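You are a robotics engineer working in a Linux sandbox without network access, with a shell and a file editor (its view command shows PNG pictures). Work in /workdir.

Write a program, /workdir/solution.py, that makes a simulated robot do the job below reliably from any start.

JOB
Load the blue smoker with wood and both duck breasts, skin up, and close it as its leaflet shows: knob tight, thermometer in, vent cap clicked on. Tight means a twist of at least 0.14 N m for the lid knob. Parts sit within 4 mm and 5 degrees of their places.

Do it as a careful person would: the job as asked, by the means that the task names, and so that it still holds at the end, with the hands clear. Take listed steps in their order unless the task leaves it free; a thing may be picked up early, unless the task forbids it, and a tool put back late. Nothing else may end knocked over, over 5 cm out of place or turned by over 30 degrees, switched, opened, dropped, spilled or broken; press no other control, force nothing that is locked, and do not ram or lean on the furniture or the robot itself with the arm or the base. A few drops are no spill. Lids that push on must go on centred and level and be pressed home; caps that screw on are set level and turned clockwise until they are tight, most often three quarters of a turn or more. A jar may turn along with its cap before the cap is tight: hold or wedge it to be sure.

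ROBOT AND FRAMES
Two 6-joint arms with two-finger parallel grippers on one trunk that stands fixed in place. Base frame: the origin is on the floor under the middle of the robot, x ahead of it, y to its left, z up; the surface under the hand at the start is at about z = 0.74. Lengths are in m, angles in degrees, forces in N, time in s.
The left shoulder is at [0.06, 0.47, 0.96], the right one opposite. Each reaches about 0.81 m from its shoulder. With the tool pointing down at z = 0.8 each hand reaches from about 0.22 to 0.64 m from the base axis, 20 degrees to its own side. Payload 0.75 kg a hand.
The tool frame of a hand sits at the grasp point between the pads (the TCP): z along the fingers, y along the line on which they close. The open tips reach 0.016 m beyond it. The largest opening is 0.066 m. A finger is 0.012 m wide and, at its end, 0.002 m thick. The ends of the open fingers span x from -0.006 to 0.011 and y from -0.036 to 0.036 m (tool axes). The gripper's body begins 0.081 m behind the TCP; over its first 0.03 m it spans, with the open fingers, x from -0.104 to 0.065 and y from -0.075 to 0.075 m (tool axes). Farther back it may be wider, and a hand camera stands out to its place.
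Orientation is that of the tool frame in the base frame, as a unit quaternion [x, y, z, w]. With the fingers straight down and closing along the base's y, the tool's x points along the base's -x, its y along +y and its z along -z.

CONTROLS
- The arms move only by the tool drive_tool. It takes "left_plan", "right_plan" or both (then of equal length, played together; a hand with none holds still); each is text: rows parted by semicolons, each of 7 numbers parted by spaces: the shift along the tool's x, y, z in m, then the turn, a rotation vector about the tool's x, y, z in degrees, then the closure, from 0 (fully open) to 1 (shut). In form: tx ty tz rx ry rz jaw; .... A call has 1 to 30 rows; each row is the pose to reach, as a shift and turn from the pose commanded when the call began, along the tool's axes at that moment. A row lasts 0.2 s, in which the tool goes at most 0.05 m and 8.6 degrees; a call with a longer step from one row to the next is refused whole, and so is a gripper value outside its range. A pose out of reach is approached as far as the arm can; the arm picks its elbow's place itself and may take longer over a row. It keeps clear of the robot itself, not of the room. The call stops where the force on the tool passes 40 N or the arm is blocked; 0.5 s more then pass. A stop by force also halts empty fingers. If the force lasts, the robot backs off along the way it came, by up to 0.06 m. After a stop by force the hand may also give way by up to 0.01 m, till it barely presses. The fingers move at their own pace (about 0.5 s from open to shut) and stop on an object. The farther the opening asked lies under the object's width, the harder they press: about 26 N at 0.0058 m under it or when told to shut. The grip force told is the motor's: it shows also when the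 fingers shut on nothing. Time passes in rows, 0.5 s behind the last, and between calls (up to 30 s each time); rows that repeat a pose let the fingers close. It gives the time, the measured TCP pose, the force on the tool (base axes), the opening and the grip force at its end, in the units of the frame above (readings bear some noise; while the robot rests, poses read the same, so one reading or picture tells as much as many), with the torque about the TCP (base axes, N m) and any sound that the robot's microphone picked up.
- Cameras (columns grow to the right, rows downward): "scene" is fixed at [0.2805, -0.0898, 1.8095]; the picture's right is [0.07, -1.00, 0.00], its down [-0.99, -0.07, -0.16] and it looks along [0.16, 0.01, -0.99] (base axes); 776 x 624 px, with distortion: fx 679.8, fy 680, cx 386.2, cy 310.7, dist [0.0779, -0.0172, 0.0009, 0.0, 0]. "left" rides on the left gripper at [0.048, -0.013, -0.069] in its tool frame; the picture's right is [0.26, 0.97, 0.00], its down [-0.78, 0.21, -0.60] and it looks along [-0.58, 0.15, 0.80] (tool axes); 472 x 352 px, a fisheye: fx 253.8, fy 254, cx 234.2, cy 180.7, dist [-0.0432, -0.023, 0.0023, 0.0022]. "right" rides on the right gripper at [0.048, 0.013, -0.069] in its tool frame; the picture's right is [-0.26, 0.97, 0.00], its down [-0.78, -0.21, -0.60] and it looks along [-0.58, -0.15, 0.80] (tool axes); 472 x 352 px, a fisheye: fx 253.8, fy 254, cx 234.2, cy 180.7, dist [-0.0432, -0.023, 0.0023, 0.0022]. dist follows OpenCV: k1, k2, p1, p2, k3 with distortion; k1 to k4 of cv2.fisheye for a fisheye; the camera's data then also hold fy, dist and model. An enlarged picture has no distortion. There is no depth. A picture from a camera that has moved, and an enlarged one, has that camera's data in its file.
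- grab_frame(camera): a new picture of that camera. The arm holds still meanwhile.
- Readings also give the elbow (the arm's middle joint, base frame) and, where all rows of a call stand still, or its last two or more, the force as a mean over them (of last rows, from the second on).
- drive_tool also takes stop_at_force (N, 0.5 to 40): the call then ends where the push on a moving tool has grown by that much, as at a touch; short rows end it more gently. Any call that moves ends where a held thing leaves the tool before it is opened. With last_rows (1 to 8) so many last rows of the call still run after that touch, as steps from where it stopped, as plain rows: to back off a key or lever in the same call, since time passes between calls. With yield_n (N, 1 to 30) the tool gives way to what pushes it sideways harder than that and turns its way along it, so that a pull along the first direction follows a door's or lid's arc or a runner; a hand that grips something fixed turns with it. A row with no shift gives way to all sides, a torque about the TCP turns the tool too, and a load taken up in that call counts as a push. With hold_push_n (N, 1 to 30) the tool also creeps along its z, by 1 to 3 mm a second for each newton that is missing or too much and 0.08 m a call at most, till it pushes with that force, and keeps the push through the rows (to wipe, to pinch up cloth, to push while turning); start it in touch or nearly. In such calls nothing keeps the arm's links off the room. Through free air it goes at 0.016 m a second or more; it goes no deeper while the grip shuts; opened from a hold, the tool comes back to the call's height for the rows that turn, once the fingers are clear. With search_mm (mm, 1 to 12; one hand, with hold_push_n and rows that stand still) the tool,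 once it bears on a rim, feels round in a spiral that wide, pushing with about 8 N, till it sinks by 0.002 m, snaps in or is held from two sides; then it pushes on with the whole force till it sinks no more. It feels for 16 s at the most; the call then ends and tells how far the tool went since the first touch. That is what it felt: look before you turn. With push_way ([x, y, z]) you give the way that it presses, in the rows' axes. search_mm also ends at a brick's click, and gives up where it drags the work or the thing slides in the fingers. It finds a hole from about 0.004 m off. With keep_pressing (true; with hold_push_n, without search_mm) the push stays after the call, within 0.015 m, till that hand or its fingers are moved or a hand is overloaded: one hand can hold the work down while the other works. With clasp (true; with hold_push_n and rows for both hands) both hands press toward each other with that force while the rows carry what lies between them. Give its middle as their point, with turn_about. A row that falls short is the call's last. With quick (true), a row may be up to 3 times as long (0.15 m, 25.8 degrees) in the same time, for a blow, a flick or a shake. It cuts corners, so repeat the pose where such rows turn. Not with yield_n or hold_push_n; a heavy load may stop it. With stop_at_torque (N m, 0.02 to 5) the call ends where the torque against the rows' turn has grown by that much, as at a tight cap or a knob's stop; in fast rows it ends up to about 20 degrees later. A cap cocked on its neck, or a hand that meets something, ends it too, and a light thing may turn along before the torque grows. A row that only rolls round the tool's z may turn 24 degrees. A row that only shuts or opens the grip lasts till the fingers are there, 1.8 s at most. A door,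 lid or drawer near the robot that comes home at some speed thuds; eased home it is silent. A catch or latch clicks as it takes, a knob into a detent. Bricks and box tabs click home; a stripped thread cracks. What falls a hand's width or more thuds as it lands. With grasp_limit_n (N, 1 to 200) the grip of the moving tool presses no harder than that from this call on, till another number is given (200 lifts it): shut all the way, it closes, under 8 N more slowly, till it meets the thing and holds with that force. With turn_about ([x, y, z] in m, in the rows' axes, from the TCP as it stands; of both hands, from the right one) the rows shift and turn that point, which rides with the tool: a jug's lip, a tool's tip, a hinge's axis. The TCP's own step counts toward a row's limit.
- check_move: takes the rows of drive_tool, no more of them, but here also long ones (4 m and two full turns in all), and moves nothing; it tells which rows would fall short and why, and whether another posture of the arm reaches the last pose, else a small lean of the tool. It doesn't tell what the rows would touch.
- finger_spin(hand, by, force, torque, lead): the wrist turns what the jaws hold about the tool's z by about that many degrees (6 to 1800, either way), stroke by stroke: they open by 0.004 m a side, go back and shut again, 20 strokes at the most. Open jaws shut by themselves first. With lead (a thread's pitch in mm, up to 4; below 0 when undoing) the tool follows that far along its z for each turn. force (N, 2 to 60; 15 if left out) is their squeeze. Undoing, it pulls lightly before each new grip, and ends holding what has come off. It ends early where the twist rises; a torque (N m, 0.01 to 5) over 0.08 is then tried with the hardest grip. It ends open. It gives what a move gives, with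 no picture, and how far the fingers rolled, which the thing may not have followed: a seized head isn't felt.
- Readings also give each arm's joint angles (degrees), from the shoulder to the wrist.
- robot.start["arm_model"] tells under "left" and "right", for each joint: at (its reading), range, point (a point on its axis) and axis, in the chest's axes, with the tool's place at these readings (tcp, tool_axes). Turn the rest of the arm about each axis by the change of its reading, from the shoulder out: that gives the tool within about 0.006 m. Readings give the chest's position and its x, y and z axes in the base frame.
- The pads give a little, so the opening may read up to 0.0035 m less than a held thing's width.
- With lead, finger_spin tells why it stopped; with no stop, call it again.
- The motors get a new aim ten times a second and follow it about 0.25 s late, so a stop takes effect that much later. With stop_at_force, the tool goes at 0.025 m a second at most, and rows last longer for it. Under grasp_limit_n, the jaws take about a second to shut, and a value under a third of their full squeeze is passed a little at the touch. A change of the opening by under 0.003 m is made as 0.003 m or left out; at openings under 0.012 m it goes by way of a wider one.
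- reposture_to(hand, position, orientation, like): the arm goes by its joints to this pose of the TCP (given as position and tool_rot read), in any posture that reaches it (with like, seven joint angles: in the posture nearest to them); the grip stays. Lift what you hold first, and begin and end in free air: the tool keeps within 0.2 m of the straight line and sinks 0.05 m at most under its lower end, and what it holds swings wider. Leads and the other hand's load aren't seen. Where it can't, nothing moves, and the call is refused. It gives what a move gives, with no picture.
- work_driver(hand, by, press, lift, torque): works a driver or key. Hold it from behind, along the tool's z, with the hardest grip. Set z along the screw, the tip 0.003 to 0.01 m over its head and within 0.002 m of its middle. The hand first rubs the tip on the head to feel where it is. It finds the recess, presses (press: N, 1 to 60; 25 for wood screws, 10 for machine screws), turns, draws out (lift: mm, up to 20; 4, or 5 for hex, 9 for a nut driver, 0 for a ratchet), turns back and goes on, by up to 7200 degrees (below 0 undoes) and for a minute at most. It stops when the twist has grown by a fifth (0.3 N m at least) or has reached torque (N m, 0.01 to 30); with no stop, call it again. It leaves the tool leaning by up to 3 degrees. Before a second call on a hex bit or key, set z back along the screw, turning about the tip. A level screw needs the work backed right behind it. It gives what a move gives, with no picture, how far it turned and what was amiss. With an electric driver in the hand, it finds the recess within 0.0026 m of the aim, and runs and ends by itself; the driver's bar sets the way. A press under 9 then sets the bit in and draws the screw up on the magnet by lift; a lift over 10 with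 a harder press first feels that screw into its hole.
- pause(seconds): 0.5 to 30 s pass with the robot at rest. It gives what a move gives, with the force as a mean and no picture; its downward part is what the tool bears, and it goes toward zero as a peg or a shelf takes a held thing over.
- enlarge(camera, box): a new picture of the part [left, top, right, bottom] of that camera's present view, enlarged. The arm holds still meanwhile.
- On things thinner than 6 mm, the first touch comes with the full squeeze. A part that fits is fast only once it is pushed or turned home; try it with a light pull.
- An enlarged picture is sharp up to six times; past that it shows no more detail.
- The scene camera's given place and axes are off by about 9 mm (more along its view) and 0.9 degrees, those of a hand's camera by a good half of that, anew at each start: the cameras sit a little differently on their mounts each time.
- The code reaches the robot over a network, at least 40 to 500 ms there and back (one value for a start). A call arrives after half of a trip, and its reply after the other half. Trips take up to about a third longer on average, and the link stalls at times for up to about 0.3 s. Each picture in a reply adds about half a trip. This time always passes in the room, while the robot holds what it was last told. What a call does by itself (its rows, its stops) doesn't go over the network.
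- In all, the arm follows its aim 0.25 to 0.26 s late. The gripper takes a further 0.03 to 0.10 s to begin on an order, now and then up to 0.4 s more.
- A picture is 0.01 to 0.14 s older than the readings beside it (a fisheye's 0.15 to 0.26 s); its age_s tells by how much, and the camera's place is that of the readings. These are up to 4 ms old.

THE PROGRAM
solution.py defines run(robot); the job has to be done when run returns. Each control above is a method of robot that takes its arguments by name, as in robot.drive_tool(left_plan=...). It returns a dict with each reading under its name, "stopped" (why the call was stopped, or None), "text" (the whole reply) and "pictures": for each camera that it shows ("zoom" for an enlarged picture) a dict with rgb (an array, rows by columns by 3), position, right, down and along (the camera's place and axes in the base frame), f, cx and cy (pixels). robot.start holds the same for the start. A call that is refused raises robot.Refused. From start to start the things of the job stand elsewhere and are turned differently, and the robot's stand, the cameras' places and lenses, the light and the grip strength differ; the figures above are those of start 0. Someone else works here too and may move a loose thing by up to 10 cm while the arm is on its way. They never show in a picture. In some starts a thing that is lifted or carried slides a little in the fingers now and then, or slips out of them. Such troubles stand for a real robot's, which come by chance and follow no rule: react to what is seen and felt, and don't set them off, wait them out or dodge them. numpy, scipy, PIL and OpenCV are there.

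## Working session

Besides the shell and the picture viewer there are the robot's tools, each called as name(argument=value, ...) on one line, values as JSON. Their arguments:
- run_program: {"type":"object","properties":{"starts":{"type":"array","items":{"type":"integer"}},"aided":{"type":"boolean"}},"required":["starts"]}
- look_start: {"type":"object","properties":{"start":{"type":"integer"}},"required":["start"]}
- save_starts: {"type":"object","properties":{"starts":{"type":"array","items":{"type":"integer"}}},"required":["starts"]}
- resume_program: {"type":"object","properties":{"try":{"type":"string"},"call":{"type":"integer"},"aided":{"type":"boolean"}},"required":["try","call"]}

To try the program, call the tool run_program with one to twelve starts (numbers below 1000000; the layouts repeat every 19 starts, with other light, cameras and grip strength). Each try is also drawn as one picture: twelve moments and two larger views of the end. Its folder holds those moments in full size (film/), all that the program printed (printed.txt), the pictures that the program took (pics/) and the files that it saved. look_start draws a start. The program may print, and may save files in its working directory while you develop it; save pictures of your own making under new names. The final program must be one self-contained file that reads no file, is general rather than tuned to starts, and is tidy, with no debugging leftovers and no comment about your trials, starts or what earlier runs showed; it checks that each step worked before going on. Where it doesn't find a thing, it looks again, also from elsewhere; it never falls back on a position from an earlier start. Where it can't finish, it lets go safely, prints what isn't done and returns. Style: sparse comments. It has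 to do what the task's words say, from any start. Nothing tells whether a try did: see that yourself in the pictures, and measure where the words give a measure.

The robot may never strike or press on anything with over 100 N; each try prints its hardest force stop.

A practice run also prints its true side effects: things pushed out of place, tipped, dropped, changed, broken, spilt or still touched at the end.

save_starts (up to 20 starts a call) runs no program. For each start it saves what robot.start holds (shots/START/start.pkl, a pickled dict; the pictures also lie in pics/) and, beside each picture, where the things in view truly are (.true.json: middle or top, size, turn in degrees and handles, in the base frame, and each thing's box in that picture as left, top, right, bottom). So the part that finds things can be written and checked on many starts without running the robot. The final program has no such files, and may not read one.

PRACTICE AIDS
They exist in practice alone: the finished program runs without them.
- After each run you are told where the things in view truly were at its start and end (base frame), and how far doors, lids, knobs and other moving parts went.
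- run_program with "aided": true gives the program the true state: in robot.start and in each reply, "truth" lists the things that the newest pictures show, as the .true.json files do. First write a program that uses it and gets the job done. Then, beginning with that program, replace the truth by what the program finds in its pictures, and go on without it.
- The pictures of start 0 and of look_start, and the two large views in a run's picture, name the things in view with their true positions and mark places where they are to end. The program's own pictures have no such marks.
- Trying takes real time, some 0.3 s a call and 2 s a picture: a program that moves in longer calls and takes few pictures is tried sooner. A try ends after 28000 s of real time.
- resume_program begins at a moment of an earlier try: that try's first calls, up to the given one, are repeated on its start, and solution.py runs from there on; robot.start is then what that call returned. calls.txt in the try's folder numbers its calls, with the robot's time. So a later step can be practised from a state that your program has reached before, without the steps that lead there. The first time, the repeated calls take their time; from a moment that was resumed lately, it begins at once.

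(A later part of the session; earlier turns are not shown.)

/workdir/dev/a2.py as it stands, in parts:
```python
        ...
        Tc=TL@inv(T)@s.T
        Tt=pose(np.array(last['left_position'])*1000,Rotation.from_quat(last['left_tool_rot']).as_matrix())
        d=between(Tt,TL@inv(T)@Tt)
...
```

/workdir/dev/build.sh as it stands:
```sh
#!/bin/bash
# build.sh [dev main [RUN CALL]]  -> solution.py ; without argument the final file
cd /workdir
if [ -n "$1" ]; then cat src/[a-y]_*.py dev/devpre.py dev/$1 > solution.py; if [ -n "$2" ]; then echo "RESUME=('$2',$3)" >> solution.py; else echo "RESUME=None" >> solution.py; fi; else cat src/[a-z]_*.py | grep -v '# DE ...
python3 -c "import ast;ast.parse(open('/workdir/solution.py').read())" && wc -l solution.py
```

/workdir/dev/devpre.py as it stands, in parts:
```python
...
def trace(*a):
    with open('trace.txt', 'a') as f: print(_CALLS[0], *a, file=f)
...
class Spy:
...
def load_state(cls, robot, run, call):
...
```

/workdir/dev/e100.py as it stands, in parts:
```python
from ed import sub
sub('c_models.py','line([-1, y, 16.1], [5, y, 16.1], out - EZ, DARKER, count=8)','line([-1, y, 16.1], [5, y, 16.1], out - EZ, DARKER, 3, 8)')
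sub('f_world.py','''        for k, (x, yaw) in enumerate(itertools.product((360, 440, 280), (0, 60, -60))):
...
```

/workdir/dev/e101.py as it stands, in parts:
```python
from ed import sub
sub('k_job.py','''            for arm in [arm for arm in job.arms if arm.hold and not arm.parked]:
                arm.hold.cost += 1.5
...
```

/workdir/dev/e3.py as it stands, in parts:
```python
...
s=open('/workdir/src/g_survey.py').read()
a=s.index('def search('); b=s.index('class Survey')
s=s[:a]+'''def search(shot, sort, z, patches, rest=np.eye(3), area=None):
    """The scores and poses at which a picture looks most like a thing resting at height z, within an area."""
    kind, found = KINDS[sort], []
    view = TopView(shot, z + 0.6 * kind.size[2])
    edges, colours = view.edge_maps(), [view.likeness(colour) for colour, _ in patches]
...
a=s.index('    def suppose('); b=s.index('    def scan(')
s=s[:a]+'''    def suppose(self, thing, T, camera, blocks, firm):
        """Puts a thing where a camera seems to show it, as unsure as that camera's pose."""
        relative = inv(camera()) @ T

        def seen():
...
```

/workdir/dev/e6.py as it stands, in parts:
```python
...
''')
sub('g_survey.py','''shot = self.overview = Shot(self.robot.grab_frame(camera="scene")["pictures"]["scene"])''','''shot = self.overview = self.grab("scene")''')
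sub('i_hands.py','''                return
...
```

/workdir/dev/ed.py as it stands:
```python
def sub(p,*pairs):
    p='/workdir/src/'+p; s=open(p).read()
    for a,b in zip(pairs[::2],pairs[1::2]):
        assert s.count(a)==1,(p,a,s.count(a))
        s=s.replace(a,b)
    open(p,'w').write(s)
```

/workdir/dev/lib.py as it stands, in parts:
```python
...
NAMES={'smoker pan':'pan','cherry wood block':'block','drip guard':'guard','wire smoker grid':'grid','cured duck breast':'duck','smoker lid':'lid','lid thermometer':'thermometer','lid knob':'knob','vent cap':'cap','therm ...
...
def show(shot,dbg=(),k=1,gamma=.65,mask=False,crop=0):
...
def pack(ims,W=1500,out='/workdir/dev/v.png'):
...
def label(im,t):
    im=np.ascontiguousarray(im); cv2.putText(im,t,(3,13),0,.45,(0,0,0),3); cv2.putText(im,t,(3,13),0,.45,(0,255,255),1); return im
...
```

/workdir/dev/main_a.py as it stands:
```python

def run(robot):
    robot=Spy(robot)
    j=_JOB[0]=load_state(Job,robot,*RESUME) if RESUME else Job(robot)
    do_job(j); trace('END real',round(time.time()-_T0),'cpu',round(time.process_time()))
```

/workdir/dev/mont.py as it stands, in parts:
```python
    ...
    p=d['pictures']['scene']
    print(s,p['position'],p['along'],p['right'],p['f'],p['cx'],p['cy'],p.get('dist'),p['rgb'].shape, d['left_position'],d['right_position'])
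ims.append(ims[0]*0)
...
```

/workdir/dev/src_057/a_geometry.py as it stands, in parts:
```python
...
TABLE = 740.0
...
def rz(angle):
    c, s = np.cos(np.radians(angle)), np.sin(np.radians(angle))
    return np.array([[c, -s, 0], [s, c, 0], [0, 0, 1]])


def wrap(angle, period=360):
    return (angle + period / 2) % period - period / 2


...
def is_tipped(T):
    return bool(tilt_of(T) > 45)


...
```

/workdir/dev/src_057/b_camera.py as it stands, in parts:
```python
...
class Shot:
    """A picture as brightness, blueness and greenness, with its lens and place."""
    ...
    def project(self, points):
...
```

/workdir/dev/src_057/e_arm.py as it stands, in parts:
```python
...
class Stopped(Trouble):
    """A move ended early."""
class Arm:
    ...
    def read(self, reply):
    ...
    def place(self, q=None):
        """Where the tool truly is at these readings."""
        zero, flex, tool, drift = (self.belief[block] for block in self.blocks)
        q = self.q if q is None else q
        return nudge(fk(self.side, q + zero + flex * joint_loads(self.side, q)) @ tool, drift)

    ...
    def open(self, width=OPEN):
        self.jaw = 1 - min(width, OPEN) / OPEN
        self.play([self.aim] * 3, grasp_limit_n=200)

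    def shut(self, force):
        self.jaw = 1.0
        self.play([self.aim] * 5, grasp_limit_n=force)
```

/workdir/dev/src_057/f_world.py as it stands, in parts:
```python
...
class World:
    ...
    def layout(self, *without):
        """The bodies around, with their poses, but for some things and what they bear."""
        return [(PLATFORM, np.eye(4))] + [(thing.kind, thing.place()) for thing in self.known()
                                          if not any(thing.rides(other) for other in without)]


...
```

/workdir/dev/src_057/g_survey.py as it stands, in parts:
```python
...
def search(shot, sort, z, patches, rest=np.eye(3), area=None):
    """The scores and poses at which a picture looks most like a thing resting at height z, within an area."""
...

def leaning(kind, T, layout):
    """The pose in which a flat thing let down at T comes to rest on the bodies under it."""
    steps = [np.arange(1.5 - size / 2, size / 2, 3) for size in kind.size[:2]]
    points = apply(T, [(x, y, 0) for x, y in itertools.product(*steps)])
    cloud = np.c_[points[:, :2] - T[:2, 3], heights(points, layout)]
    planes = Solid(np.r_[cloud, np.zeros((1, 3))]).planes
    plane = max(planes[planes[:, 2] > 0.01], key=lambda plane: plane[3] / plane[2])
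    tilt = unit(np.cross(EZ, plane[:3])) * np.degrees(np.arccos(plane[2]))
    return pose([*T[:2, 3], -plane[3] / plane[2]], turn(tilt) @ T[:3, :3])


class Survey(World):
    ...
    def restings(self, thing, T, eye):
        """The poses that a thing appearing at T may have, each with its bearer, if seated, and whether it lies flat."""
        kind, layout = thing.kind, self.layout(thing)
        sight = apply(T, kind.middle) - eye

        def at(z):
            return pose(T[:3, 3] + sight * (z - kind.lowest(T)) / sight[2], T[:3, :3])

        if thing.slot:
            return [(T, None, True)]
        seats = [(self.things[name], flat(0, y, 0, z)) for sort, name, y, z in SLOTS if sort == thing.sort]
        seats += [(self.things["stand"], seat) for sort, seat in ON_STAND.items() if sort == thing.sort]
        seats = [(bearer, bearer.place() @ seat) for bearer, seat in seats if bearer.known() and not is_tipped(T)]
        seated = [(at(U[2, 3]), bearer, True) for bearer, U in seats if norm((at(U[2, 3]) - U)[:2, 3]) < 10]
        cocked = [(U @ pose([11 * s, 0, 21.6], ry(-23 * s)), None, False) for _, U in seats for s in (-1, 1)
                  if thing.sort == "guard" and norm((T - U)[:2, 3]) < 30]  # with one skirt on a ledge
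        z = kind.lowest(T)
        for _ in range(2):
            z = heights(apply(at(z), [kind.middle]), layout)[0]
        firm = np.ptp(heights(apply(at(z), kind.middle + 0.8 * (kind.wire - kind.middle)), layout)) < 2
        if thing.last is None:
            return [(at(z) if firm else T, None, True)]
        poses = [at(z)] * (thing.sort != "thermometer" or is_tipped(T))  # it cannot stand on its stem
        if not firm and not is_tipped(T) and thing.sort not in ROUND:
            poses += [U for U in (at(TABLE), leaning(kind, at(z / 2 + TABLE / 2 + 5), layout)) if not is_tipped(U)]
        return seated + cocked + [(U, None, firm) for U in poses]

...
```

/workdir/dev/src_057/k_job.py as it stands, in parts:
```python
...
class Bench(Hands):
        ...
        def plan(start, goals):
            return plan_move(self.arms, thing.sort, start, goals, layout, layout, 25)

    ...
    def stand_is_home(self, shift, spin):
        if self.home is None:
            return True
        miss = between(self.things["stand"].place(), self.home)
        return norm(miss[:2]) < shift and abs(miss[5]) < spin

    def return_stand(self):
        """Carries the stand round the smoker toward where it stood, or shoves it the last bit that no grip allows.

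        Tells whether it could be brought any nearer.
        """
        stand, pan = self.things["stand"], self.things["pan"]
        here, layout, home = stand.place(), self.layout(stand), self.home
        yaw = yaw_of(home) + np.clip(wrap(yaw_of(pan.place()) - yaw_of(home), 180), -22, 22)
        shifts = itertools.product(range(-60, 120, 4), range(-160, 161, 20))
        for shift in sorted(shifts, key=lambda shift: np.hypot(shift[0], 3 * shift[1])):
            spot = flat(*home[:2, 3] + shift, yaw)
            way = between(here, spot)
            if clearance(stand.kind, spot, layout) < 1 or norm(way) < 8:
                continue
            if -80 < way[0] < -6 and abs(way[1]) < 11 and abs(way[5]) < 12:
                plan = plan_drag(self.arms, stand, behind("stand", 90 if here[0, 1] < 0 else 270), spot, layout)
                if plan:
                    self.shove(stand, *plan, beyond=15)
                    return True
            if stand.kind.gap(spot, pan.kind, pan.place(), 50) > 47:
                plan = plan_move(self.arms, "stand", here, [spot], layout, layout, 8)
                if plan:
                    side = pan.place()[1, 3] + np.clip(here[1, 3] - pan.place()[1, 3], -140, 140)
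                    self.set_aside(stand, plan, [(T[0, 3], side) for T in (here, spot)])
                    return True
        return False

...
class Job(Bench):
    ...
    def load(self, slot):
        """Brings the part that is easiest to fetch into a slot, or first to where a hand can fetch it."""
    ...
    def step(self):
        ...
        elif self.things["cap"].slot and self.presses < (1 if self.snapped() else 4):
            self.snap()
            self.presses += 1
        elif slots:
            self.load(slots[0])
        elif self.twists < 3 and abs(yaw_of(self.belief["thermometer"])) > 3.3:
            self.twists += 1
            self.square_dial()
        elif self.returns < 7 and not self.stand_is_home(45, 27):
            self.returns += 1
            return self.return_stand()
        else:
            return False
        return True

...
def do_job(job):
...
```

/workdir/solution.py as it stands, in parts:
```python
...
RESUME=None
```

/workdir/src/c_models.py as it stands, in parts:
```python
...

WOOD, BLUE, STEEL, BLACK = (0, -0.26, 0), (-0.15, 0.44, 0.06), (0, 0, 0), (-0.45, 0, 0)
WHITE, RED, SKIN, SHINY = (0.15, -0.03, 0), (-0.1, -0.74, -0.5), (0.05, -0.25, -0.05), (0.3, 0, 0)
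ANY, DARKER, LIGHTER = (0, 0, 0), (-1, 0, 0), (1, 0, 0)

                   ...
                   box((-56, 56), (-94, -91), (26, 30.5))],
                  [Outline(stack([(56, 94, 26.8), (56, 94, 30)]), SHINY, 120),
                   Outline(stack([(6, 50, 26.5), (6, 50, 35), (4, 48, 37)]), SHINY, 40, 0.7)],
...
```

```bash
cd /workdir/dev; python3 - <<'E'
from ed import sub
sub('c_models.py','(56, 94, 30)]), SHINY, 120)','(56, 94, 30)]), SATIN, 120)',
'WOOD, BLUE, STEEL, BLACK = (0, -0.26, 0), (-0.15, 0.44, 0.06), (0, 0, 0), (-0.45, 0, 0)\nWHITE, RED, SKIN, SHINY = (0.15, -0.03, 0), (-0.1, -0.74, -0.5), (0.05, -0.25, -0.05), (0.3, 0, 0)\n',
'WOOD, BLUE, RED, SKIN = (0, -0.26, 0), (-0.15, 0.44, 0.06), (-0.1, -0.74, -0.5), (0.05, -0.25, -0.05)\nBLACK, STEEL, SATIN, SHINY, WHITE = (-0.45, 0, 0), (0, 0, 0), (0.15, 0, 0), (0.3, 0, 0), (0.15, -0.03, 0)\n')
sub('g_survey.py','''def leaning(kind, T, layout):
    """The pose in which a flat thing let down at T comes to rest on the bodies under it."""
    steps = [np.arange(1.5 - size / 2, size / 2, 3) for size in kind.size[:2]]
''','''def leaning(kind, T, layout, inset):
    """The pose in which a flat thing let down at T comes to rest on the bodies under it, but for its very rim."""
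    steps = [np.arange(inset - size / 2, size / 2 - inset + 1.5, 3) for size in kind.size[:2]]
''','''            poses += [U for U in (at(TABLE), leaning(kind, at(z / 2 + TABLE / 2 + 5), layout)) if not is_tipped(U)]
''','''            leans = [leaning(kind, at(z / 2 + TABLE / 2 + 5), layout[1:], inset) for inset in (1.5, 8)]
            poses += [U for U in [at(TABLE)] + leans if not is_tipped(U)]
''')
sub('k_job.py','-22, 22)','-16, 16)','self.stand_is_home(45, 27)','self.stand_is_home(46, 28)')
E
grep -n "leaning" ../src/*.py *.py | cut -c1-140; cat main_d.py; cat main_r.py
```

```text
../src/g_survey.py:122:def leaning(kind, T, layout, inset):
../src/g_survey.py:246:            leans = [leaning(kind, at(z / 2 + TABLE / 2 + 5), layout[1:], inset) for inset in (1.5, 8)]
e3.py:86:def leaning(kind, T, layout):
e3.py:173:            poses += [U for U in (at(TABLE), leaning(kind, at(z / 2 + TABLE / 2 + 5), layout)) if not is_tipped(U)]
e3.py:246:''','''    """Holds for each direction of the closing line in widths, leaning by up to lean."""
fallback_043.py:1184:def leaning(kind, T, layout):
fallback_043.py:1306:            poses += [U for U in (at(TABLE), leaning(kind, at(z / 2 + TABLE / 2 + 5), layout)) if not is_tipped(U)]
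g7.py:12:            U=leaning(base,flat(274+dx,-90,-100),lay); b=j.belief.save()

# forced drops: {sort: (index of the lift of that sort, share of the way)}
PLANS = [
 {'block': (1, .5), 'duck': (0, .5), 'knob': (0, .4), 'cap': (0, .3), 'thermometer': (0, .3)},
 {'stand': (0, .5), 'guard': (1, .5), 'grid': (0, .5), 'lid': (0, .4)},
 {'knob': (0, .8), 'cap': (0, .8), 'thermometer': (0, .8)},
 {'duck': (1, .8), 'knob': (0, .15), 'cap': (0, .55), 'thermometer': (0, .55)},
]
class Dropper(Job):
    def carry(s, arm, goal, margin):
        sort = arm.held.sort; n = s.lifts[sort] = s.lifts.get(sort, -1) + 1
        if sort not in s.plan or s.plan[sort][0] != n: return super().carry(arm, goal, margin)
        go = arm.go
        def cut(T, step=25, **k):
            if step != 20: return go(T, step, **k)
            path = arm.path(arm.place(), T, step); arm.follow(path[:max(1, int(len(path) * s.plan[sort][1]))])
            trace('FORCED DROP', sort, arm.held.place()[:3, 3]); arm.open(arm.hold.release); arm.shut(200); raise Stopped('forced drop of the ' + sort)
        arm.go = cut
        try: super().carry(arm, goal, margin)
        finally: del arm.go
def run(robot):
    robot=Spy(robot); trace('cwd', os.getcwd())
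    j=_JOB[0]=load_state(Dropper,robot,*RESUME) if RESUME else Dropper(robot)
    m = re.search(r'start(\d+)', os.getcwd()); k = int(m.group(1)) if m else int(j.arms[0].q[0] * 10)
    j.lifts = {}; j.plan = PLANS[k % len(PLANS)]; trace('PLAN', j.plan)
    do_job(j); trace('END real',round(time.time()-_T0),'cpu',round(time.process_time()))

def run(robot):
    robot=Spy(robot)
    j=_JOB[0]=load_state(Job,robot,*RESUME)
    for n in LOSE: j.things[n].lose()
    do_job(j); trace('END real',round(time.time()-_T0),'cpu',round(time.process_time()))
```

```bash
cd /workdir; dev/build.sh main_a.py 059_start181 420
```

```text
2439 solution.py
```

resume_program(try="059_start181", call=420, aided=true)

```text
start 181: the program ran to its end; ended at 1613 s after 501 calls; force stops 0; side effects: none; picture: runs/060_start181/film.png
truly, at the start (base frame, m): smoker pan middle [0.593, 0.182, 0.771], turned -91.0 degrees; cherry wood block middle [0.465, -0.001, 0.748], turned 74.0 degrees; cherry wood block middle [0.325, 0.206, 0.748], turned -179.0 degrees; cherry wood block middle [0.452, -0.198, 0.748], turned -40.0 degrees; drip guard middle [0.599, 0.024, 0.758], turned -93.0 degrees; wire smoker grid middle [0.62, -0.139, 0.755], turned -95.0 degrees; cured duck breast middle [0.438, 0.34, 0.761], turned -93.0 degrees; cured duck breast middle [0.435, 0.196, 0.761], turned -89.0 degrees; smoker lid middle [0.603, 0.366, 0.766], turned -92.0 degrees; lid thermometer middle [0.389, 0.066, 0.772], turned -104.0 degrees; lid knob middle [0.373, -0.228, 0.754], turned -172.0 degrees; vent cap middle [0.379, 0.027, 0.788], turned 76.0 degrees; thermometer stand middle [0.384, 0.048, 0.76], turned -104.0 degrees; smoked duck chunk middle [0.449,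 -0.274, 0.762], turned 99.0 degrees; smoked duck chunk middle [0.523, -0.274, 0.762], turned 90.0 degrees; smoked duck chunk middle [0.486, -0.326, 0.762], turned -81.0 degrees
truly, at the end (base frame, m): smoker pan middle [0.301, 0.02, 0.771], turned -92.0 degrees; smoker lid middle [0.301, 0.02, 0.821], turned -92.0 degrees; lid thermometer middle [0.384, 0.016, 0.835], turned -93.0 degrees; lid knob middle [0.301, 0.02, 0.849], turned 142.0 degrees; vent cap middle [0.231, 0.022, 0.844], turned 91.0 degrees
The smoker is loaded and closed.
```

```bash
cd /workdir; cat > dev/main_f.py <<'E'

# forced drops of the flat parts at a distance from their seat
class Dropper(Job):
    def carry(s, arm, goal, margin):
        sort = arm.held.sort; end = goal @ s.belief[arm.held.name]
        if sort not in s.plan or norm((end - s.things['pan'].place())[:2, 3]) > 60: return super().carry(arm, goal, margin)
        go = arm.go; left = s.plan.pop(sort)
        def cut(T, step=25, **k):
            if step != 20: return go(T, step, **k)
            path = arm.path(arm.place(), T, 6); d = [norm((arm.place(q) - T)[:2, 3]) for q in path]
            go(arm.place(path[int(np.argmin(abs(np.array(d) - left)))]), 20)
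            trace('FORCED DROP', sort, left, arm.held.place()[:3, 3]); arm.open(arm.hold.release); arm.shut(200); raise Stopped('forced drop of the ' + sort)
        arm.go = cut
        try: super().carry(arm, goal, margin)
        finally: del arm.go
def run(robot):
    robot=Spy(robot)
    j=_JOB[0]=load_state(Dropper,robot,*RESUME) if RESUME else Dropper(robot)
    rng = np.random.default_rng(int(abs(robot.start['left_position'][0] * 1e4 + robot.start['right_position'][1] * 1e6)))
    j.plan = {} if RESUME else {sort: round(rng.uniform(10, far)) for sort, far in (('guard', 135), ('grid', 150), ('lid', 160))}; trace('PLAN', j.plan)
    do_job(j); trace('END real',round(time.time()-_T0),'cpu',round(time.process_time()))
E
dev/build.sh main_f.py; df -h /workdir | tail -1
```

```text
2455 solution.py
/dev/vda        252G   47G   35G  58% /
```

run_program(starts=[187,188,189,190,191,192,193,194,195,196,197,198], aided=true)

```text
start 187: the program ran to its end; ended at 1963 s after 1193 calls; force stops 0; side effects: sm vent on the floor; picture: runs/061_start187/film.png
truly, at the start (base frame, m): smoker pan middle [0.606, 0.178, 0.771], turned -85.0 degrees; cherry wood block middle [0.413, -0.064, 0.748], turned 129.0 degrees; cherry wood block middle [0.328, -0.035, 0.748], turned 4.0 degrees; cherry wood block middle [0.327, -0.093, 0.748], turned 99.0 degrees; drip guard middle [0.6, 0.013, 0.758], turned -90.0 degrees; wire smoker grid middle [0.57, -0.133, 0.755], turned -92.0 degrees; cured duck breast middle [0.369, 0.344, 0.761], turned -85.0 degrees; cured duck breast middle [0.387, 0.201, 0.761], turned -81.0 degrees; smoker lid middle [0.597, 0.347, 0.766], turned -92.0 degrees; lid thermometer middle [0.418, 0.04, 0.772], turned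 -98.0 degrees; lid knob middle [0.289, 0.028, 0.754], turned 68.0 degrees; vent cap middle [0.413, 0.0, 0.788], turned 82.0 degrees; thermometer stand middle [0.416, 0.022, 0.76], turned -98.0 degrees; narrow meat board middle [0.378, 0.273, 0.744], turned -83.0 degrees; smoked duck chunk middle [0.449, -0.274, 0.762], turned 99.0 degrees
truly, at the end (base frame, m): smoker pan middle [0.301, 0.019, 0.771], turned -91.0 degrees; wire smoker grid middle [0.302, 0.02, 0.801], turned -91.0 degrees; smoker lid middle [0.301, 0.018, 0.821], turned -91.0 degrees; lid thermometer middle [0.284, 0.19, 0.772], turned -93.0 degrees; lid knob middle [0.301, 0.018, 0.849], turned -18.0 degrees; thermometer stand middle [0.283, 0.171, 0.76], turned -90.0 degrees
Setback: forced drop of the guard.
Setback: forced drop of the grid.
Setback: forced drop of the lid.
Setback: the cap is nowhere to be seen.
Setback: the cap is not where it was.
Setback: the cap is not where it was.
Setback: the cap is not where it was.
Setback: the cap is not where it was.
Setback: the cap is not where it was.
Setback: the cap is not where it was.
Not done: put in the cap, put in the thermometer, click the cap on, put the stand back.

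start 188: the program ran to its end; ended at 1170 s after 594 calls; force stops 0; side effects: none; picture: runs/061_start188/film.png
truly, at the start (base frame, m): smoker pan middle [0.608, 0.077, 0.771], turned -90.0 degrees; cherry wood block middle [0.365, -0.125, 0.748], turned 10.0 degrees; cherry wood block middle [0.309, -0.303, 0.748], turned -113.0 degrees; cherry wood block middle [0.444, -0.17, 0.748], turned 41.0 degrees; drip guard middle [0.611, -0.098, 0.758], turned -81.0 degrees; wire smoker grid middle [0.616, -0.251, 0.755], turned 91.0 degrees; cured duck breast middle [0.358, 0.196, 0.761], turned -93.0 degrees; cured duck breast middle [0.356, 0.052, 0.761], turned -89.0 degrees; smoker lid middle [0.593, 0.253, 0.766], turned -99.0 degrees; lid thermometer middle [0.439, -0.046, 0.772], turned -99.0 degrees; lid knob middle [0.38, -0.258, 0.754], turned 130.0 degrees; vent cap middle [0.433, -0.086, 0.788], turned 81.0 degrees; narrow meat board middle [0.357, 0.124, 0.744], turned -91.0 degrees; thermometer stand middle [0.436, -0.064, 0.76], turned -99.0 degrees; smoked duck chunk middle [0.449, -0.374, 0.762], turned 99.0 degrees; smoked duck chunk middle [0.523, -0.374, 0.762], turned 90.0 degrees
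truly, at the end (base frame, m): smoker pan middle [0.299, -0.102, 0.771], turned -90.0 degrees; drip guard middle [0.299, -0.1, 0.762], turned -90.0 degrees; wire smoker grid middle [0.327, -0.1, 0.81], turned 90.0 degrees; cured duck breast middle [0.358, 0.196, 0.761], turned -93.0 degrees; cured duck breast middle [0.356, 0.052, 0.761], turned -89.0 degrees; smoker lid middle [0.593, 0.253, 0.766], turned -99.0 degrees; lid thermometer middle [0.263, -0.212, 0.772], turned -90.0 degrees; lid knob middle [0.38, -0.258, 0.754], turned 130.0 degrees; vent cap middle [0.263, -0.252, 0.788], turned 90.0 degrees; thermometer stand middle [0.263, -0.23, 0.76], turned -90.0 degrees; narrow meat board middle [0.357, 0.124, 0.744], turned -91.0 degrees
Setback: forced drop of the guard.
Setback: forced drop of the grid.
Setback: the grid is not where it was.
Setback: the fingers closed to 0 mm on the grid.
Setback: the right hand bears on something.
Setback: the fingers meet something beside the grid.
Setback: the fingers meet something beside the grid.
Setback: the fingers closed to 0 mm on the grid.
Not done: put in the grid, put in the duck, put in the duck, put in the lid, put in the knob, put in the cap, put in the thermometer, tighten the knob, click the cap on, put the stand back.

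start 189: the program ran to its end; ended at 1577 s after 893 calls; force stops 0; side effects: none; picture: runs/061_start189/film.png
truly, at the start (base frame, m): smoker pan middle [0.587, -0.032, 0.771], turned -92.0 degrees; cherry wood block middle [0.336, 0.023, 0.748], turned 103.0 degrees; cherry wood block middle [0.419, -0.367, 0.748], turned -87.0 degrees; cherry wood block middle [0.431, -0.259, 0.748], turned 137.0 degrees; drip guard middle [0.597, -0.188, 0.758], turned -90.0 degrees; wire smoker grid middle [0.587, -0.348, 0.755], turned -81.0 degrees; cured duck breast middle [0.431, 0.152, 0.761], turned -92.0 degrees; cured duck breast middle [0.431, 0.008, 0.761], turned -88.0 degrees; smoker lid middle [0.59, 0.167, 0.766], turned -85.0 degrees; lid thermometer middle [0.403, -0.147, 0.772], turned -126.0 degrees; lid knob middle [0.305, -0.259, 0.754], turned -52.0 degrees; vent cap middle [0.379, -0.179, 0.788], turned 54.0 degrees; narrow meat board middle [0.431, 0.08, 0.744], turned -90.0 degrees; thermometer stand middle [0.392, -0.162, 0.76], turned -126.0 degrees
truly, at the end (base frame, m): smoker pan middle [0.294, -0.146, 0.771], turned -90.0 degrees; wire smoker grid middle [0.294, -0.145, 0.801], turned -90.0 degrees; cured duck breast middle [0.246, -0.145, 0.803], turned -90.0 degrees; cured duck breast middle [0.342, -0.146, 0.803], turned -90.0 degrees; smoker lid middle [0.294, -0.146, 0.821], turned -90.0 degrees; lid thermometer middle [0.378, -0.146, 0.835], turned -91.0 degrees; lid knob middle [0.294, -0.146, 0.849], turned -98.0 degrees; vent cap middle [0.224, -0.145, 0.844], turned 87.0 degrees
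Setback: forced drop of the guard.
Setback: forced drop of the grid.
Setback: forced drop of the lid.
The duck is 8.5 mm and 3.7 degrees off its place.
The smoker is loaded and closed.

start 190: the program ran to its end; ended at 1385 s after 755 calls; force stops 0; side effects: none; picture: runs/061_start190/film.png
truly, at the start (base frame, m): smoker pan middle [0.594, -0.033, 0.771], turned -82.0 degrees; cherry wood block middle [0.305, -0.028, 0.748], turned -79.0 degrees; cherry wood block middle [0.445, -0.31, 0.748], turned 103.0 degrees; cherry wood block middle [0.44, -0.25, 0.748], turned 71.0 degrees; drip guard middle [0.597, -0.188, 0.758], turned -90.0 degrees; wire smoker grid middle [0.6, -0.352, 0.755], turned -81.0 degrees; cured duck breast middle [0.428, 0.173, 0.761], turned -94.0 degrees; cured duck breast middle [0.424, 0.029, 0.761], turned -90.0 degrees; smoker lid middle [0.596, 0.158, 0.766], turned -86.0 degrees; lid thermometer middle [0.384, -0.121, 0.772], turned -70.0 degrees; lid knob middle [0.378, -0.308, 0.754], turned 99.0 degrees; vent cap middle [0.397, -0.159, 0.788], turned 110.0 degrees; thermometer stand middle [0.39, -0.138, 0.76], turned -70.0 degrees; smoked duck chunk middle [0.449, -0.474, 0.762], turned 99.0 degrees; narrow meat board middle [0.426, 0.101, 0.744], turned -92.0 degrees; smoked duck chunk middle [0.486, -0.526, 0.762], turned -81.0 degrees
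truly, at the end (base frame, m): smoker pan middle [0.292, -0.13, 0.771], turned -88.0 degrees; cherry wood block middle [0.235, -0.13, 0.752], turned -87.0 degrees; cherry wood block middle [0.293, -0.129, 0.752], turned -88.0 degrees; cherry wood block middle [0.347, -0.129, 0.752], turned 93.0 degrees; drip guard middle [0.289, -0.175, 0.798], turned -103.0 degrees; wire smoker grid middle [0.6, -0.352, 0.755], turned -81.0 degrees; cured duck breast middle [0.428, 0.173, 0.761], turned -94.0 degrees; cured duck breast middle [0.424, 0.029, 0.761], turned -90.0 degrees; smoker lid middle [0.596, 0.158, 0.766], turned -86.0 degrees; lid thermometer middle [0.252, 0.075, 0.772], turned -88.0 degrees; lid knob middle [0.378, -0.308, 0.754], turned 99.0 degrees; vent cap middle [0.254, 0.035, 0.788], turned 91.0 degrees; thermometer stand middle [0.253, 0.057, 0.76], turned -88.0 degrees
Setback: forced drop of the guard.
The block is 1.1 mm and 0.8 degrees off its place.
Setback: no hand can move the guard.
Setback: no hand can move the block.
The block is 1.4 mm and 0.9 degrees off its place.
Setback: no hand can move the block.
Setback: no hand can move the block.
Setback: no hand can move the block.
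Setback: no hand can move the block.
Not done: put in the block, put in the block, put in the guard, put in the grid, put in the duck, put in the duck, put in the lid, put in the knob, put in the cap, put in the thermometer, tighten the knob, click the cap on, put the stand back.

start 191: the program ran to its end; ended at 652 s after 388 calls; force stops 0; side effects: none; picture: runs/061_start191/film.png
truly, at the start (base frame, m): smoker pan middle [0.591, 0.065, 0.771], turned -91.0 degrees; cherry wood block middle [0.47, -0.051, 0.748], turned 79.0 degrees; cherry wood block middle [0.352, -0.181, 0.748], turned 134.0 degrees; cherry wood block middle [0.369, -0.258, 0.748], turned -73.0 degrees; drip guard middle [0.602, -0.086, 0.758], turned -89.0 degrees; wire smoker grid middle [0.544, -0.238, 0.755], turned -87.0 degrees; cured duck breast middle [0.424, 0.248, 0.761], turned -104.0 degrees; cured duck breast middle [0.395, 0.107, 0.761], turned -100.0 degrees; smoker lid middle [0.589, 0.232, 0.766], turned -89.0 degrees; lid thermometer middle [0.398, -0.06, 0.772], turned -85.0 degrees; lid knob middle [0.295, -0.261, 0.754], turned 142.0 degrees; vent cap middle [0.402, -0.1, 0.788], turned 95.0 degrees; thermometer stand middle [0.4, -0.078, 0.76], turned -85.0 degrees; narrow meat board middle [0.409, 0.178, 0.744], turned -102.0 degrees; smoked duck chunk middle [0.449, -0.374, 0.762], turned 99.0 degrees; smoked duck chunk middle [0.523, -0.374, 0.762], turned 90.0 degrees
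truly, at the end (base frame, m): smoker pan middle [0.293, -0.051, 0.771], turned -89.0 degrees; cherry wood block middle [0.294, -0.049, 0.752], turned -89.0 degrees; cherry wood block middle [0.349, -0.051, 0.752], turned -90.0 degrees; drip guard middle [0.293, -0.089, 0.798], turned -99.0 degrees; wire smoker grid middle [0.544, -0.238, 0.755], turned -87.0 degrees; cured duck breast middle [0.424, 0.248, 0.761], turned -104.0 degrees; cured duck breast middle [0.395, 0.107, 0.761], turned -100.0 degrees; smoker lid middle [0.589, 0.232, 0.766], turned -89.0 degrees; lid thermometer middle [0.287, 0.118, 0.772], turned -90.0 degrees; lid knob middle [0.295, -0.261, 0.754], turned 142.0 degrees; vent cap middle [0.287, 0.078, 0.788], turned 90.0 degrees; thermometer stand middle [0.287, 0.1, 0.76], turned -90.0 degrees
Setback: forced drop of the guard.
Setback: no hand can move the guard.
Setback: no hand can move the guard.
Setback: no hand can move the guard.
Setback: no hand can move the guard.
Setback: no hand can move the guard.
Setback: no hand can move the guard.
Not done: put in the guard, put in the grid, put in the duck, put in the duck, put in the lid, put in the knob, put in the cap, put in the thermometer, tighten the knob, click the cap on, put the stand back.

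start 192: the program ran to its end; ended at 1558 s after 907 calls; force stops 0; side effects: none; picture: runs/061_start192/film.png
truly, at the start (base frame, m): smoker pan middle [0.603, 0.077, 0.771], turned -92.0 degrees; cherry wood block middle [0.347, -0.001, 0.748], turned 99.0 degrees; cherry wood block middle [0.378, -0.324, 0.748], turned -120.0 degrees; cherry wood block middle [0.277, -0.161, 0.748], turned 34.0 degrees; drip guard middle [0.57, -0.08, 0.758], turned -86.0 degrees; wire smoker grid middle [0.528, -0.241, 0.755], turned -82.0 degrees; cured duck breast middle [0.432, 0.269, 0.761], turned -92.0 degrees; cured duck breast middle [0.431, 0.125, 0.761], turned -88.0 degrees; smoker lid middle [0.6, 0.255, 0.766], turned 90.0 degrees; lid thermometer middle [0.406, -0.068, 0.772], turned -60.0 degrees; lid knob middle [0.298, -0.283, 0.754], turned 64.0 degrees; vent cap middle [0.427, -0.103, 0.788], turned 120.0 degrees; thermometer stand middle [0.416, -0.084, 0.76], turned -60.0 degrees; narrow meat board middle [0.432, 0.197, 0.744], turned -90.0 degrees; smoked duck chunk middle [0.449, -0.374, 0.762], turned 99.0 degrees; smoked duck chunk middle [0.523, -0.374, 0.762], turned 90.0 degrees
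truly, at the end (base frame, m): smoker pan middle [0.298, -0.036, 0.771], turned -89.0 degrees; smoker lid middle [0.299, -0.036, 0.821], turned -89.0 degrees; lid thermometer middle [0.382, -0.034, 0.835], turned -91.0 degrees; lid knob middle [0.299, -0.036, 0.849], turned 2.0 degrees; vent cap middle [0.229, -0.037, 0.844], turned 137.0 degrees
Setback: forced drop of the guard.
Setback: forced drop of the grid.
Setback: forced drop of the lid.
The smoker is loaded and closed.

start 193: the program ran to its end; ended at 2115 s after 869 calls; force stops 0; side effects: none; picture: runs/061_start193/film.png
truly, at the start (base frame, m): smoker pan middle [0.587, 0.065, 0.771], turned -88.0 degrees; cherry wood block middle [0.383, -0.21, 0.748], turned -95.0 degrees; cherry wood block middle [0.33, -0.077, 0.748], turned -69.0 degrees; cherry wood block middle [0.439, -0.209, 0.748], turned 155.0 degrees; drip guard middle [0.583, -0.099, 0.758], turned -91.0 degrees; wire smoker grid middle [0.599, -0.25, 0.755], turned -88.0 degrees; cured duck breast middle [0.394, 0.267, 0.761], turned -85.0 degrees; cured duck breast middle [0.412, 0.124, 0.761], turned -81.0 degrees; smoker lid middle [0.591, 0.261, 0.766], turned -96.0 degrees; lid thermometer middle [0.441, -0.072, 0.772], turned -107.0 degrees; lid knob middle [0.294, -0.327, 0.754], turned 175.0 degrees; vent cap middle [0.429, -0.11, 0.788], turned 73.0 degrees; thermometer stand middle [0.436, -0.089, 0.76], turned -107.0 degrees; narrow meat board middle [0.403, 0.196, 0.744], turned -83.0 degrees; smoked duck chunk middle [0.449, -0.374, 0.762], turned 99.0 degrees; smoked duck chunk middle [0.523, -0.374, 0.762], turned 90.0 degrees
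truly, at the end (base frame, m): smoker pan middle [0.294, -0.038, 0.771], turned -90.0 degrees; cherry wood block middle [0.35, -0.038, 0.752], turned -91.0 degrees; cherry wood block middle [0.237, -0.037, 0.752], turned 90.0 degrees; cherry wood block middle [0.295, -0.038, 0.752], turned -89.0 degrees; drip guard middle [0.296, -0.091, 0.798], turned -103.0 degrees; wire smoker grid middle [0.599, -0.25, 0.755], turned -88.0 degrees; cured duck breast middle [0.394, 0.267, 0.761], turned -85.0 degrees; cured duck breast middle [0.412, 0.124, 0.761], turned -81.0 degrees; smoker lid middle [0.591, 0.261, 0.766], turned -96.0 degrees; lid thermometer middle [0.298, -0.178, 0.772], turned -90.0 degrees; lid knob middle [0.294, -0.327, 0.754], turned 175.0 degrees; vent cap middle [0.298, -0.218, 0.788], turned 90.0 degrees; thermometer stand middle [0.297, -0.196, 0.76], turned -90.0 degrees
Setback: the stand stands otherwise than planned.
The block is 2.9 mm and 0.5 degrees off its place.
Setback: forced drop of the guard.
The block is 2.6 mm and 0.0 degrees off its place.
Setback: the block is not where it was.
Setback: the block is not where it was.
Setback: the pan is nowhere to be seen.
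The block is 0.5 mm and 1.2 degrees off its place.
The block is 14.9 mm and 5.9 degrees off its place.
Setback: the block is not where it was.
Setback: there is no way for the stand.
Setback: the pan is nowhere to be seen.
Not done: put in the block, put in the block, put in the block, put in the guard, put in the grid, put in the duck, put in the duck, put in the lid, put in the knob, put in the cap, put in the thermometer, tighten the knob, click the cap on, put the stand back.

start 194: the program ran to its end; ended at 1598 s after 1053 calls; force stops 0; side effects: none; picture: runs/061_start194/film.png
truly, at the start (base frame, m): smoker pan middle [0.61, 0.065, 0.771], turned -88.0 degrees; cherry wood block middle [0.331, -0.005, 0.748], turned -20.0 degrees; cherry wood block middle [0.519, -0.069, 0.748], turned -132.0 degrees; cherry wood block middle [0.594, -0.057, 0.748], turned 55.0 degrees; drip guard middle [0.305, -0.191, 0.758], turned -16.0 degrees; wire smoker grid middle [0.571, -0.202, 0.755], turned -94.0 degrees; cured duck breast middle [0.425, 0.246, 0.761], turned -89.0 degrees; cured duck breast middle [0.433, 0.102, 0.761], turned -85.0 degrees; smoker lid middle [0.597, 0.243, 0.766], turned -92.0 degrees; lid thermometer middle [0.431, -0.053, 0.772], turned -85.0 degrees; lid knob middle [0.424, -0.285, 0.754], turned 83.0 degrees; vent cap middle [0.435, -0.093, 0.788], turned 95.0 degrees; narrow meat board middle [0.429, 0.174, 0.744], turned -87.0 degrees; thermometer stand middle [0.432, -0.071, 0.76], turned -85.0 degrees
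truly, at the end (base frame, m): smoker pan middle [0.296, -0.054, 0.771], turned -90.0 degrees; smoker lid middle [0.297, -0.054, 0.821], turned -90.0 degrees; lid thermometer middle [0.381, -0.054, 0.835], turned -91.0 degrees; lid knob middle [0.297, -0.054, 0.849], turned -60.0 degrees; vent cap middle [0.227, -0.055, 0.844], turned 134.0 degrees
Setback: the fingers meet something beside the block.
Setback: forced drop of the guard.
Setback: forced drop of the grid.
Setback: forced drop of the lid.
The duck is 3.6 mm and 0.7 degrees off its place.
The smoker is loaded and closed.

start 195: the program ran to its end; ended at 1214 s after 669 calls; force stops 0; side effects: none; picture: runs/061_start195/film.png
truly, at the start (base frame, m): smoker pan middle [0.599, 0.115, 0.771], turned -82.0 degrees; cherry wood block middle [0.339, 0.116, 0.748], turned 110.0 degrees; cherry wood block middle [0.427, -0.236, 0.748], turned 125.0 degrees; cherry wood block middle [0.318, 0.031, 0.748], turned -23.0 degrees; drip guard middle [0.612, -0.048, 0.758], turned -90.0 degrees; wire smoker grid middle [0.592, -0.2, 0.755], turned -91.0 degrees; cured duck breast middle [0.431, 0.302, 0.761], turned -92.0 degrees; cured duck breast middle [0.431, 0.158, 0.761], turned -88.0 degrees; smoker lid middle [0.587, 0.299, 0.766], turned -87.0 degrees; lid thermometer middle [0.421, 0.025, 0.772], turned -77.0 degrees; lid knob middle [0.325, -0.191, 0.754], turned 115.0 degrees; vent cap middle [0.43, -0.014, 0.788], turned 103.0 degrees; thermometer stand middle [0.425, 0.007, 0.76], turned -77.0 degrees; narrow meat board middle [0.431, 0.23, 0.744], turned -90.0 degrees; smoked duck chunk middle [0.449, -0.324, 0.762], turned 99.0 degrees; smoked duck chunk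 middle [0.523, -0.324, 0.762], turned 90.0 degrees
truly, at the end (base frame, m): smoker pan middle [0.299, -0.007, 0.771], turned -90.0 degrees; cherry wood block middle [0.218, -0.056, 0.752], turned -165.0 degrees; drip guard middle [0.294, -0.029, 0.782], turned -90.0 degrees; wire smoker grid middle [0.592, -0.2, 0.755], turned -91.0 degrees; cured duck breast middle [0.431, 0.302, 0.761], turned -92.0 degrees; cured duck breast middle [0.431, 0.158, 0.761], turned -88.0 degrees; smoker lid middle [0.587, 0.299, 0.766], turned -87.0 degrees; lid thermometer middle [0.392, -0.14, 0.772], turned -91.0 degrees; lid knob middle [0.325, -0.191, 0.754], turned 115.0 degrees; vent cap middle [0.391, -0.18, 0.788], turned 89.0 degrees
Setback: forced drop of the guard.
The block is 0.1 mm and 1.3 degrees off its place.
The block is 0.3 mm and 1.3 degrees off its place.
The block is 1.6 mm and 0.7 degrees off its place.
Setback: no hand can move the guard.
Setback: no hand can move the block.
Setback: no hand can move the block.
Setback: no hand can move the block.
Setback: no hand can move the block.
Setback: no hand can move the block.
Not done: put in the block, put in the block, put in the block, put in the guard, put in the grid, put in the duck, put in the duck, put in the lid, put in the knob, put in the cap, put in the thermometer, tighten the knob, click the cap on, put the stand back.

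start 196: the program ran to its end; ended at 999 s after 606 calls; force stops 0; side effects: none; picture: runs/061_start196/film.png
truly, at the start (base frame, m): smoker pan middle [0.589, 0.183, 0.771], turned -97.0 degrees; cherry wood block middle [0.375, -0.054, 0.748], turned 80.0 degrees; cherry wood block middle [0.431, 0.106, 0.748], turned 125.0 degrees; cherry wood block middle [0.367, -0.139, 0.748], turned -65.0 degrees; drip guard middle [0.608, 0.016, 0.758], turned -98.0 degrees; wire smoker grid middle [0.606, -0.142, 0.755], turned -87.0 degrees; cured duck breast middle [0.416, 0.374, 0.761], turned -93.0 degrees; cured duck breast middle [0.414, 0.23, 0.761], turned -89.0 degrees; smoker lid middle [0.592, 0.356, 0.766], turned -87.0 degrees; lid thermometer middle [0.426, 0.038, 0.772], turned -129.0 degrees; lid knob middle [0.344, -0.227, 0.754], turned -109.0 degrees; vent cap middle [0.4, 0.007, 0.788], turned 51.0 degrees; thermometer stand middle [0.414, 0.024, 0.76], turned -129.0 degrees; narrow meat board middle [0.415, 0.302, 0.744], turned -91.0 degrees; smoked duck chunk middle [0.449, -0.274, 0.762], turned 99.0 degrees
truly, at the end (base frame, m): smoker pan middle [0.296, 0.014, 0.771], turned -90.0 degrees; drip guard middle [0.296, 0.014, 0.762], turned 89.0 degrees; wire smoker grid middle [0.49, -0.031, 0.786], turned -92.0 degrees; cured duck breast middle [0.416, 0.374, 0.761], turned -93.0 degrees; cured duck breast middle [0.414, 0.23, 0.761], turned -89.0 degrees; smoker lid middle [0.592, 0.356, 0.766], turned -87.0 degrees; lid thermometer middle [0.291, 0.189, 0.772], turned -90.0 degrees; lid knob middle [0.379, -0.203, 0.754], turned -109.0 degrees; vent cap middle [0.291, 0.149, 0.788], turned 90.0 degrees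; thermometer stand middle [0.291, 0.171, 0.76], turned -90.0 degrees
Setback: forced drop of the guard.
Setback: forced drop of the grid.
Setback: the grid is not where it was.
Setback: the grid is not where it was.
Setback: the grid is not where it was.
Setback: the grid is not where it was.
Setback: the grid is not where it was.
Setback: the grid is not where it was.
Not done: put in the grid, put in the duck, put in the duck, put in the lid, put in the knob, put in the cap, put in the thermometer, tighten the knob, click the cap on, put the stand back.

start 197: the program ran to its end; ended at 1789 s after 889 calls; force stops 0; side effects: none; picture: runs/061_start197/film.png
truly, at the start (base frame, m): smoker pan middle [0.596, 0.068, 0.771], turned -81.0 degrees; cherry wood block middle [0.358, -0.097, 0.748], turned 112.0 degrees; cherry wood block middle [0.451, -0.285, 0.748], turned -169.0 degrees; cherry wood block middle [0.365, -0.152, 0.748], turned 63.0 degrees; drip guard middle [0.604, -0.093, 0.758], turned -94.0 degrees; wire smoker grid middle [0.599, -0.249, 0.755], turned -85.0 degrees; cured duck breast middle [0.41, 0.262, 0.761], turned -94.0 degrees; cured duck breast middle [0.406, 0.118, 0.761], turned -90.0 degrees; smoker lid middle [0.597, 0.245, 0.766], turned -90.0 degrees; lid thermometer middle [0.426, -0.021, 0.772], turned -90.0 degrees; lid knob middle [0.298, -0.074, 0.754], turned -139.0 degrees; vent cap middle [0.425, -0.061, 0.788], turned 90.0 degrees; narrow meat board middle [0.408, 0.19, 0.744], turned -92.0 degrees; thermometer stand middle [0.426, -0.039, 0.76], turned -90.0 degrees
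truly, at the end (base frame, m): smoker pan middle [0.296, -0.038, 0.771], turned -89.0 degrees; cherry wood block middle [0.297, -0.038, 0.752], turned 89.0 degrees; cherry wood block middle [0.352, -0.039, 0.752], turned -90.0 degrees; cherry wood block middle [0.238, -0.038, 0.752], turned 91.0 degrees; drip guard middle [0.295, -0.151, 0.787], turned -105.0 degrees; wire smoker grid middle [0.599, -0.249, 0.755], turned -85.0 degrees; cured duck breast middle [0.41, 0.262, 0.761], turned -94.0 degrees; cured duck breast middle [0.406, 0.118, 0.761], turned -90.0 degrees; smoker lid middle [0.597, 0.245, 0.766], turned -90.0 degrees; lid thermometer middle [0.422, -0.199, 0.772], turned -91.0 degrees; vent cap middle [0.421, -0.239, 0.788], turned 89.0 degrees
Setback: the block is not where it was.
Setback: forced drop of the guard.
Setback: no hand can move the knob.
Setback: no hand can move the knob.
Setback: no hand can move the knob.
Setback: no hand can move the knob.
Setback: no hand can move the knob.
Setback: no hand can move the knob.
Not done: put in the guard, put in the grid, put in the duck, put in the duck, put in the lid, put in the knob, put in the cap, put in the thermometer, tighten the knob, click the cap on, put the stand back.

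start 198: the program ran to its end; ended at 673 s after 468 calls; force stops 0; side effects: none; picture: runs/061_start198/film.png
truly, at the start (base frame, m): smoker pan middle [0.586, -0.045, 0.771], turned -91.0 degrees; cherry wood block middle [0.399, -0.071, 0.748], turned 2.0 degrees; cherry wood block middle [0.344, -0.223, 0.748], turned 157.0 degrees; cherry wood block middle [0.325, -0.124, 0.748], turned 43.0 degrees; drip guard middle [0.593, -0.188, 0.758], turned -90.0 degrees; wire smoker grid middle [0.592, -0.342, 0.755], turned -84.0 degrees; cured duck breast middle [0.416, 0.175, 0.761], turned -93.0 degrees; cured duck breast middle [0.414, 0.031, 0.761], turned -89.0 degrees; smoker lid middle [0.596, 0.12, 0.766], turned -89.0 degrees; lid thermometer middle [0.449, -0.158, 0.772], turned -97.0 degrees; lid knob middle [0.337, -0.286, 0.754], turned -13.0 degrees; vent cap middle [0.444, -0.198, 0.788], turned 83.0 degrees; narrow meat board middle [0.415, 0.103, 0.744], turned -91.0 degrees; thermometer stand middle [0.447, -0.176, 0.76], turned -97.0 degrees; smoked duck chunk middle [0.449, -0.474, 0.762], turned 99.0 degrees; smoked duck chunk middle [0.523, -0.474, 0.762], turned 90.0 degrees
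truly, at the end (base frame, m): smoker pan middle [0.3, -0.126, 0.771], turned -90.0 degrees; cherry wood block middle [0.356, -0.126, 0.752], turned 89.0 degrees; cherry wood block middle [0.299, -0.127, 0.752], turned 91.0 degrees; cherry wood block middle [0.243, -0.126, 0.752], turned 90.0 degrees; drip guard middle [0.303, -0.166, 0.798], turned -102.0 degrees; wire smoker grid middle [0.592, -0.342, 0.755], turned -84.0 degrees; cured duck breast middle [0.416, 0.175, 0.761], turned -93.0 degrees; cured duck breast middle [0.414, 0.031, 0.761], turned -89.0 degrees; smoker lid middle [0.596, 0.12, 0.766], turned -89.0 degrees; lid thermometer middle [0.429, -0.258, 0.772], turned -91.0 degrees; lid knob middle [0.337, -0.286, 0.754], turned -13.0 degrees; vent cap middle [0.429, -0.297, 0.788], turned 89.0 degrees
Setback: the block is not where it was.
Setback: forced drop of the guard.
Setback: no hand can move the guard.
Setback: no hand can move the guard.
Setback: no hand can move the guard.
The block is 2.5 mm and 3.4 degrees off its place.
Setback: no hand can move the block.
Setback: no hand can move the block.
Setback: no hand can move the block.
Not done: put in the block, put in the guard, put in the grid, put in the duck, put in the duck, put in the lid, put in the knob, put in the cap, put in the thermometer, tighten the knob, click the cap on, put the stand back.
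```

```bash
cd /workdir/dev; cat > fd.py <<'E'
# fd.py RUN.. : the scene after each forced drop, with the true pose of the dropped part
from lib import *
import re
ims=[]
for d in sorted(sum((glob.glob(f'/workdir/runs/{p}*') for p in sys.argv[1:]),[])):
    L=open(d+'/trace.txt').read().split('\n'); pend=None
    for l in L:
        if 'FORCED DROP' in l: pend=l.split()[3:5]
        m=re.search(r'SURVEY #(\d+)',l)
        if m and pend:
            try: s=pickle.load(open(d+'/shot%03d.pkl'%int(m.group(1)),'rb'))
            except FileNotFoundError: continue
            t={NAMES.get(t['name']):t for t in s['truth']}; a=t.get(pend[0]); p=t.get('pan')
            sh=Shot(s['lens']); sh.T=s['T']
            if a and p:
                rel=rz(-p['yaw'])@(np.array(a['centre'])-p['centre'])*1000+[0,0,31]
                print(d[-3:],pend,'#'+m.group(1),'rel',rel,'yaw',wrap(a['yaw']-p['yaw'],180),'tilt',a['tilt'])
            c=sh.project(np.array((a or p)['centre'])*1000).astype(int); im=show(sh,[],1)
            im=np.pad(im,((90,90),(90,90),(0,0)))[c[1]:c[1]+180,c[0]:c[0]+180]
            ims.append(label(cv2.resize(im,None,fx=1.35,fy=1.35,interpolation=cv2.INTER_CUBIC),d[-3:]+' '+pend[0])); pend=None
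pack(ims)
E
python3 fd.py 061
```

```text
187 ['guard', '23'] #125 rel [23.01 -0.6  71.  ] yaw -23.0 tilt 10
187 ['grid', '80'] #157 rel [35.79 69.64 77.  ] yaw 0.0 tilt 0
187 ['lid', '87'] #217 rel [-53.32  75.08  70.  ] yaw 7.0 tilt 27
188 ['guard', '18'] #118 rel [11. -1. 66.] yaw -13.0 tilt 17
188 ['grid', '27'] #144 rel [10. 25. 77.] yaw 0.0 tilt 0
189 ['guard', '11'] #113 rel [-4. -3. 22.] yaw 1.0 tilt 0
189 ['grid', '58'] #137 rel [202. 295.  15.] yaw 9.0 tilt 0
189 ['lid', '142'] #192 rel [-150.  137.   30.] yaw -17.0 tilt 4
190 ['guard', '44'] #106 rel [44.87 -4.57 58.  ] yaw -15.0 tilt 0
191 ['guard', '39'] #110 rel [37.99 -0.66 58.  ] yaw -10.0 tilt 0
192 ['guard', '43'] #103 rel [43.03  1.25 58.  ] yaw -9.0 tilt 0
192 ['grid', '71'] #152 rel [206.98 226.42  15.  ] yaw 7.0 tilt 0
192 ['lid', '58'] #204 rel [-91.85  66.61  58.  ] yaw -17.0 tilt 37
193 ['guard', '58'] #125 rel [59.  2. 58.] yaw -13.0 tilt 0
194 ['guard', '90'] #131 rel [107.   4.  54.] yaw 34.0 tilt 31
194 ['grid', '56'] #186 rel [148. 277.  15.] yaw -4.0 tilt 0
194 ['lid', '58'] #238 rel [-90.  50.  62.] yaw -26.0 tilt 34
195 ['guard', '16'] #108 rel [22. -5. 42.] yaw 0.0 tilt 21
196 ['guard', '60'] #121 rel [63. -5. 58.] yaw -28.0 tilt 0
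196 ['grid', '113'] #148 rel [ 45. 194.  46.] yaw -2.0 tilt 19
197 ['guard', '101'] #124 rel [112.97  -2.97  47.  ] yaw -16.0 tilt 35
198 ['guard', '42'] #135 rel [40.  3. 58.] yaw -12.0 tilt 0
```

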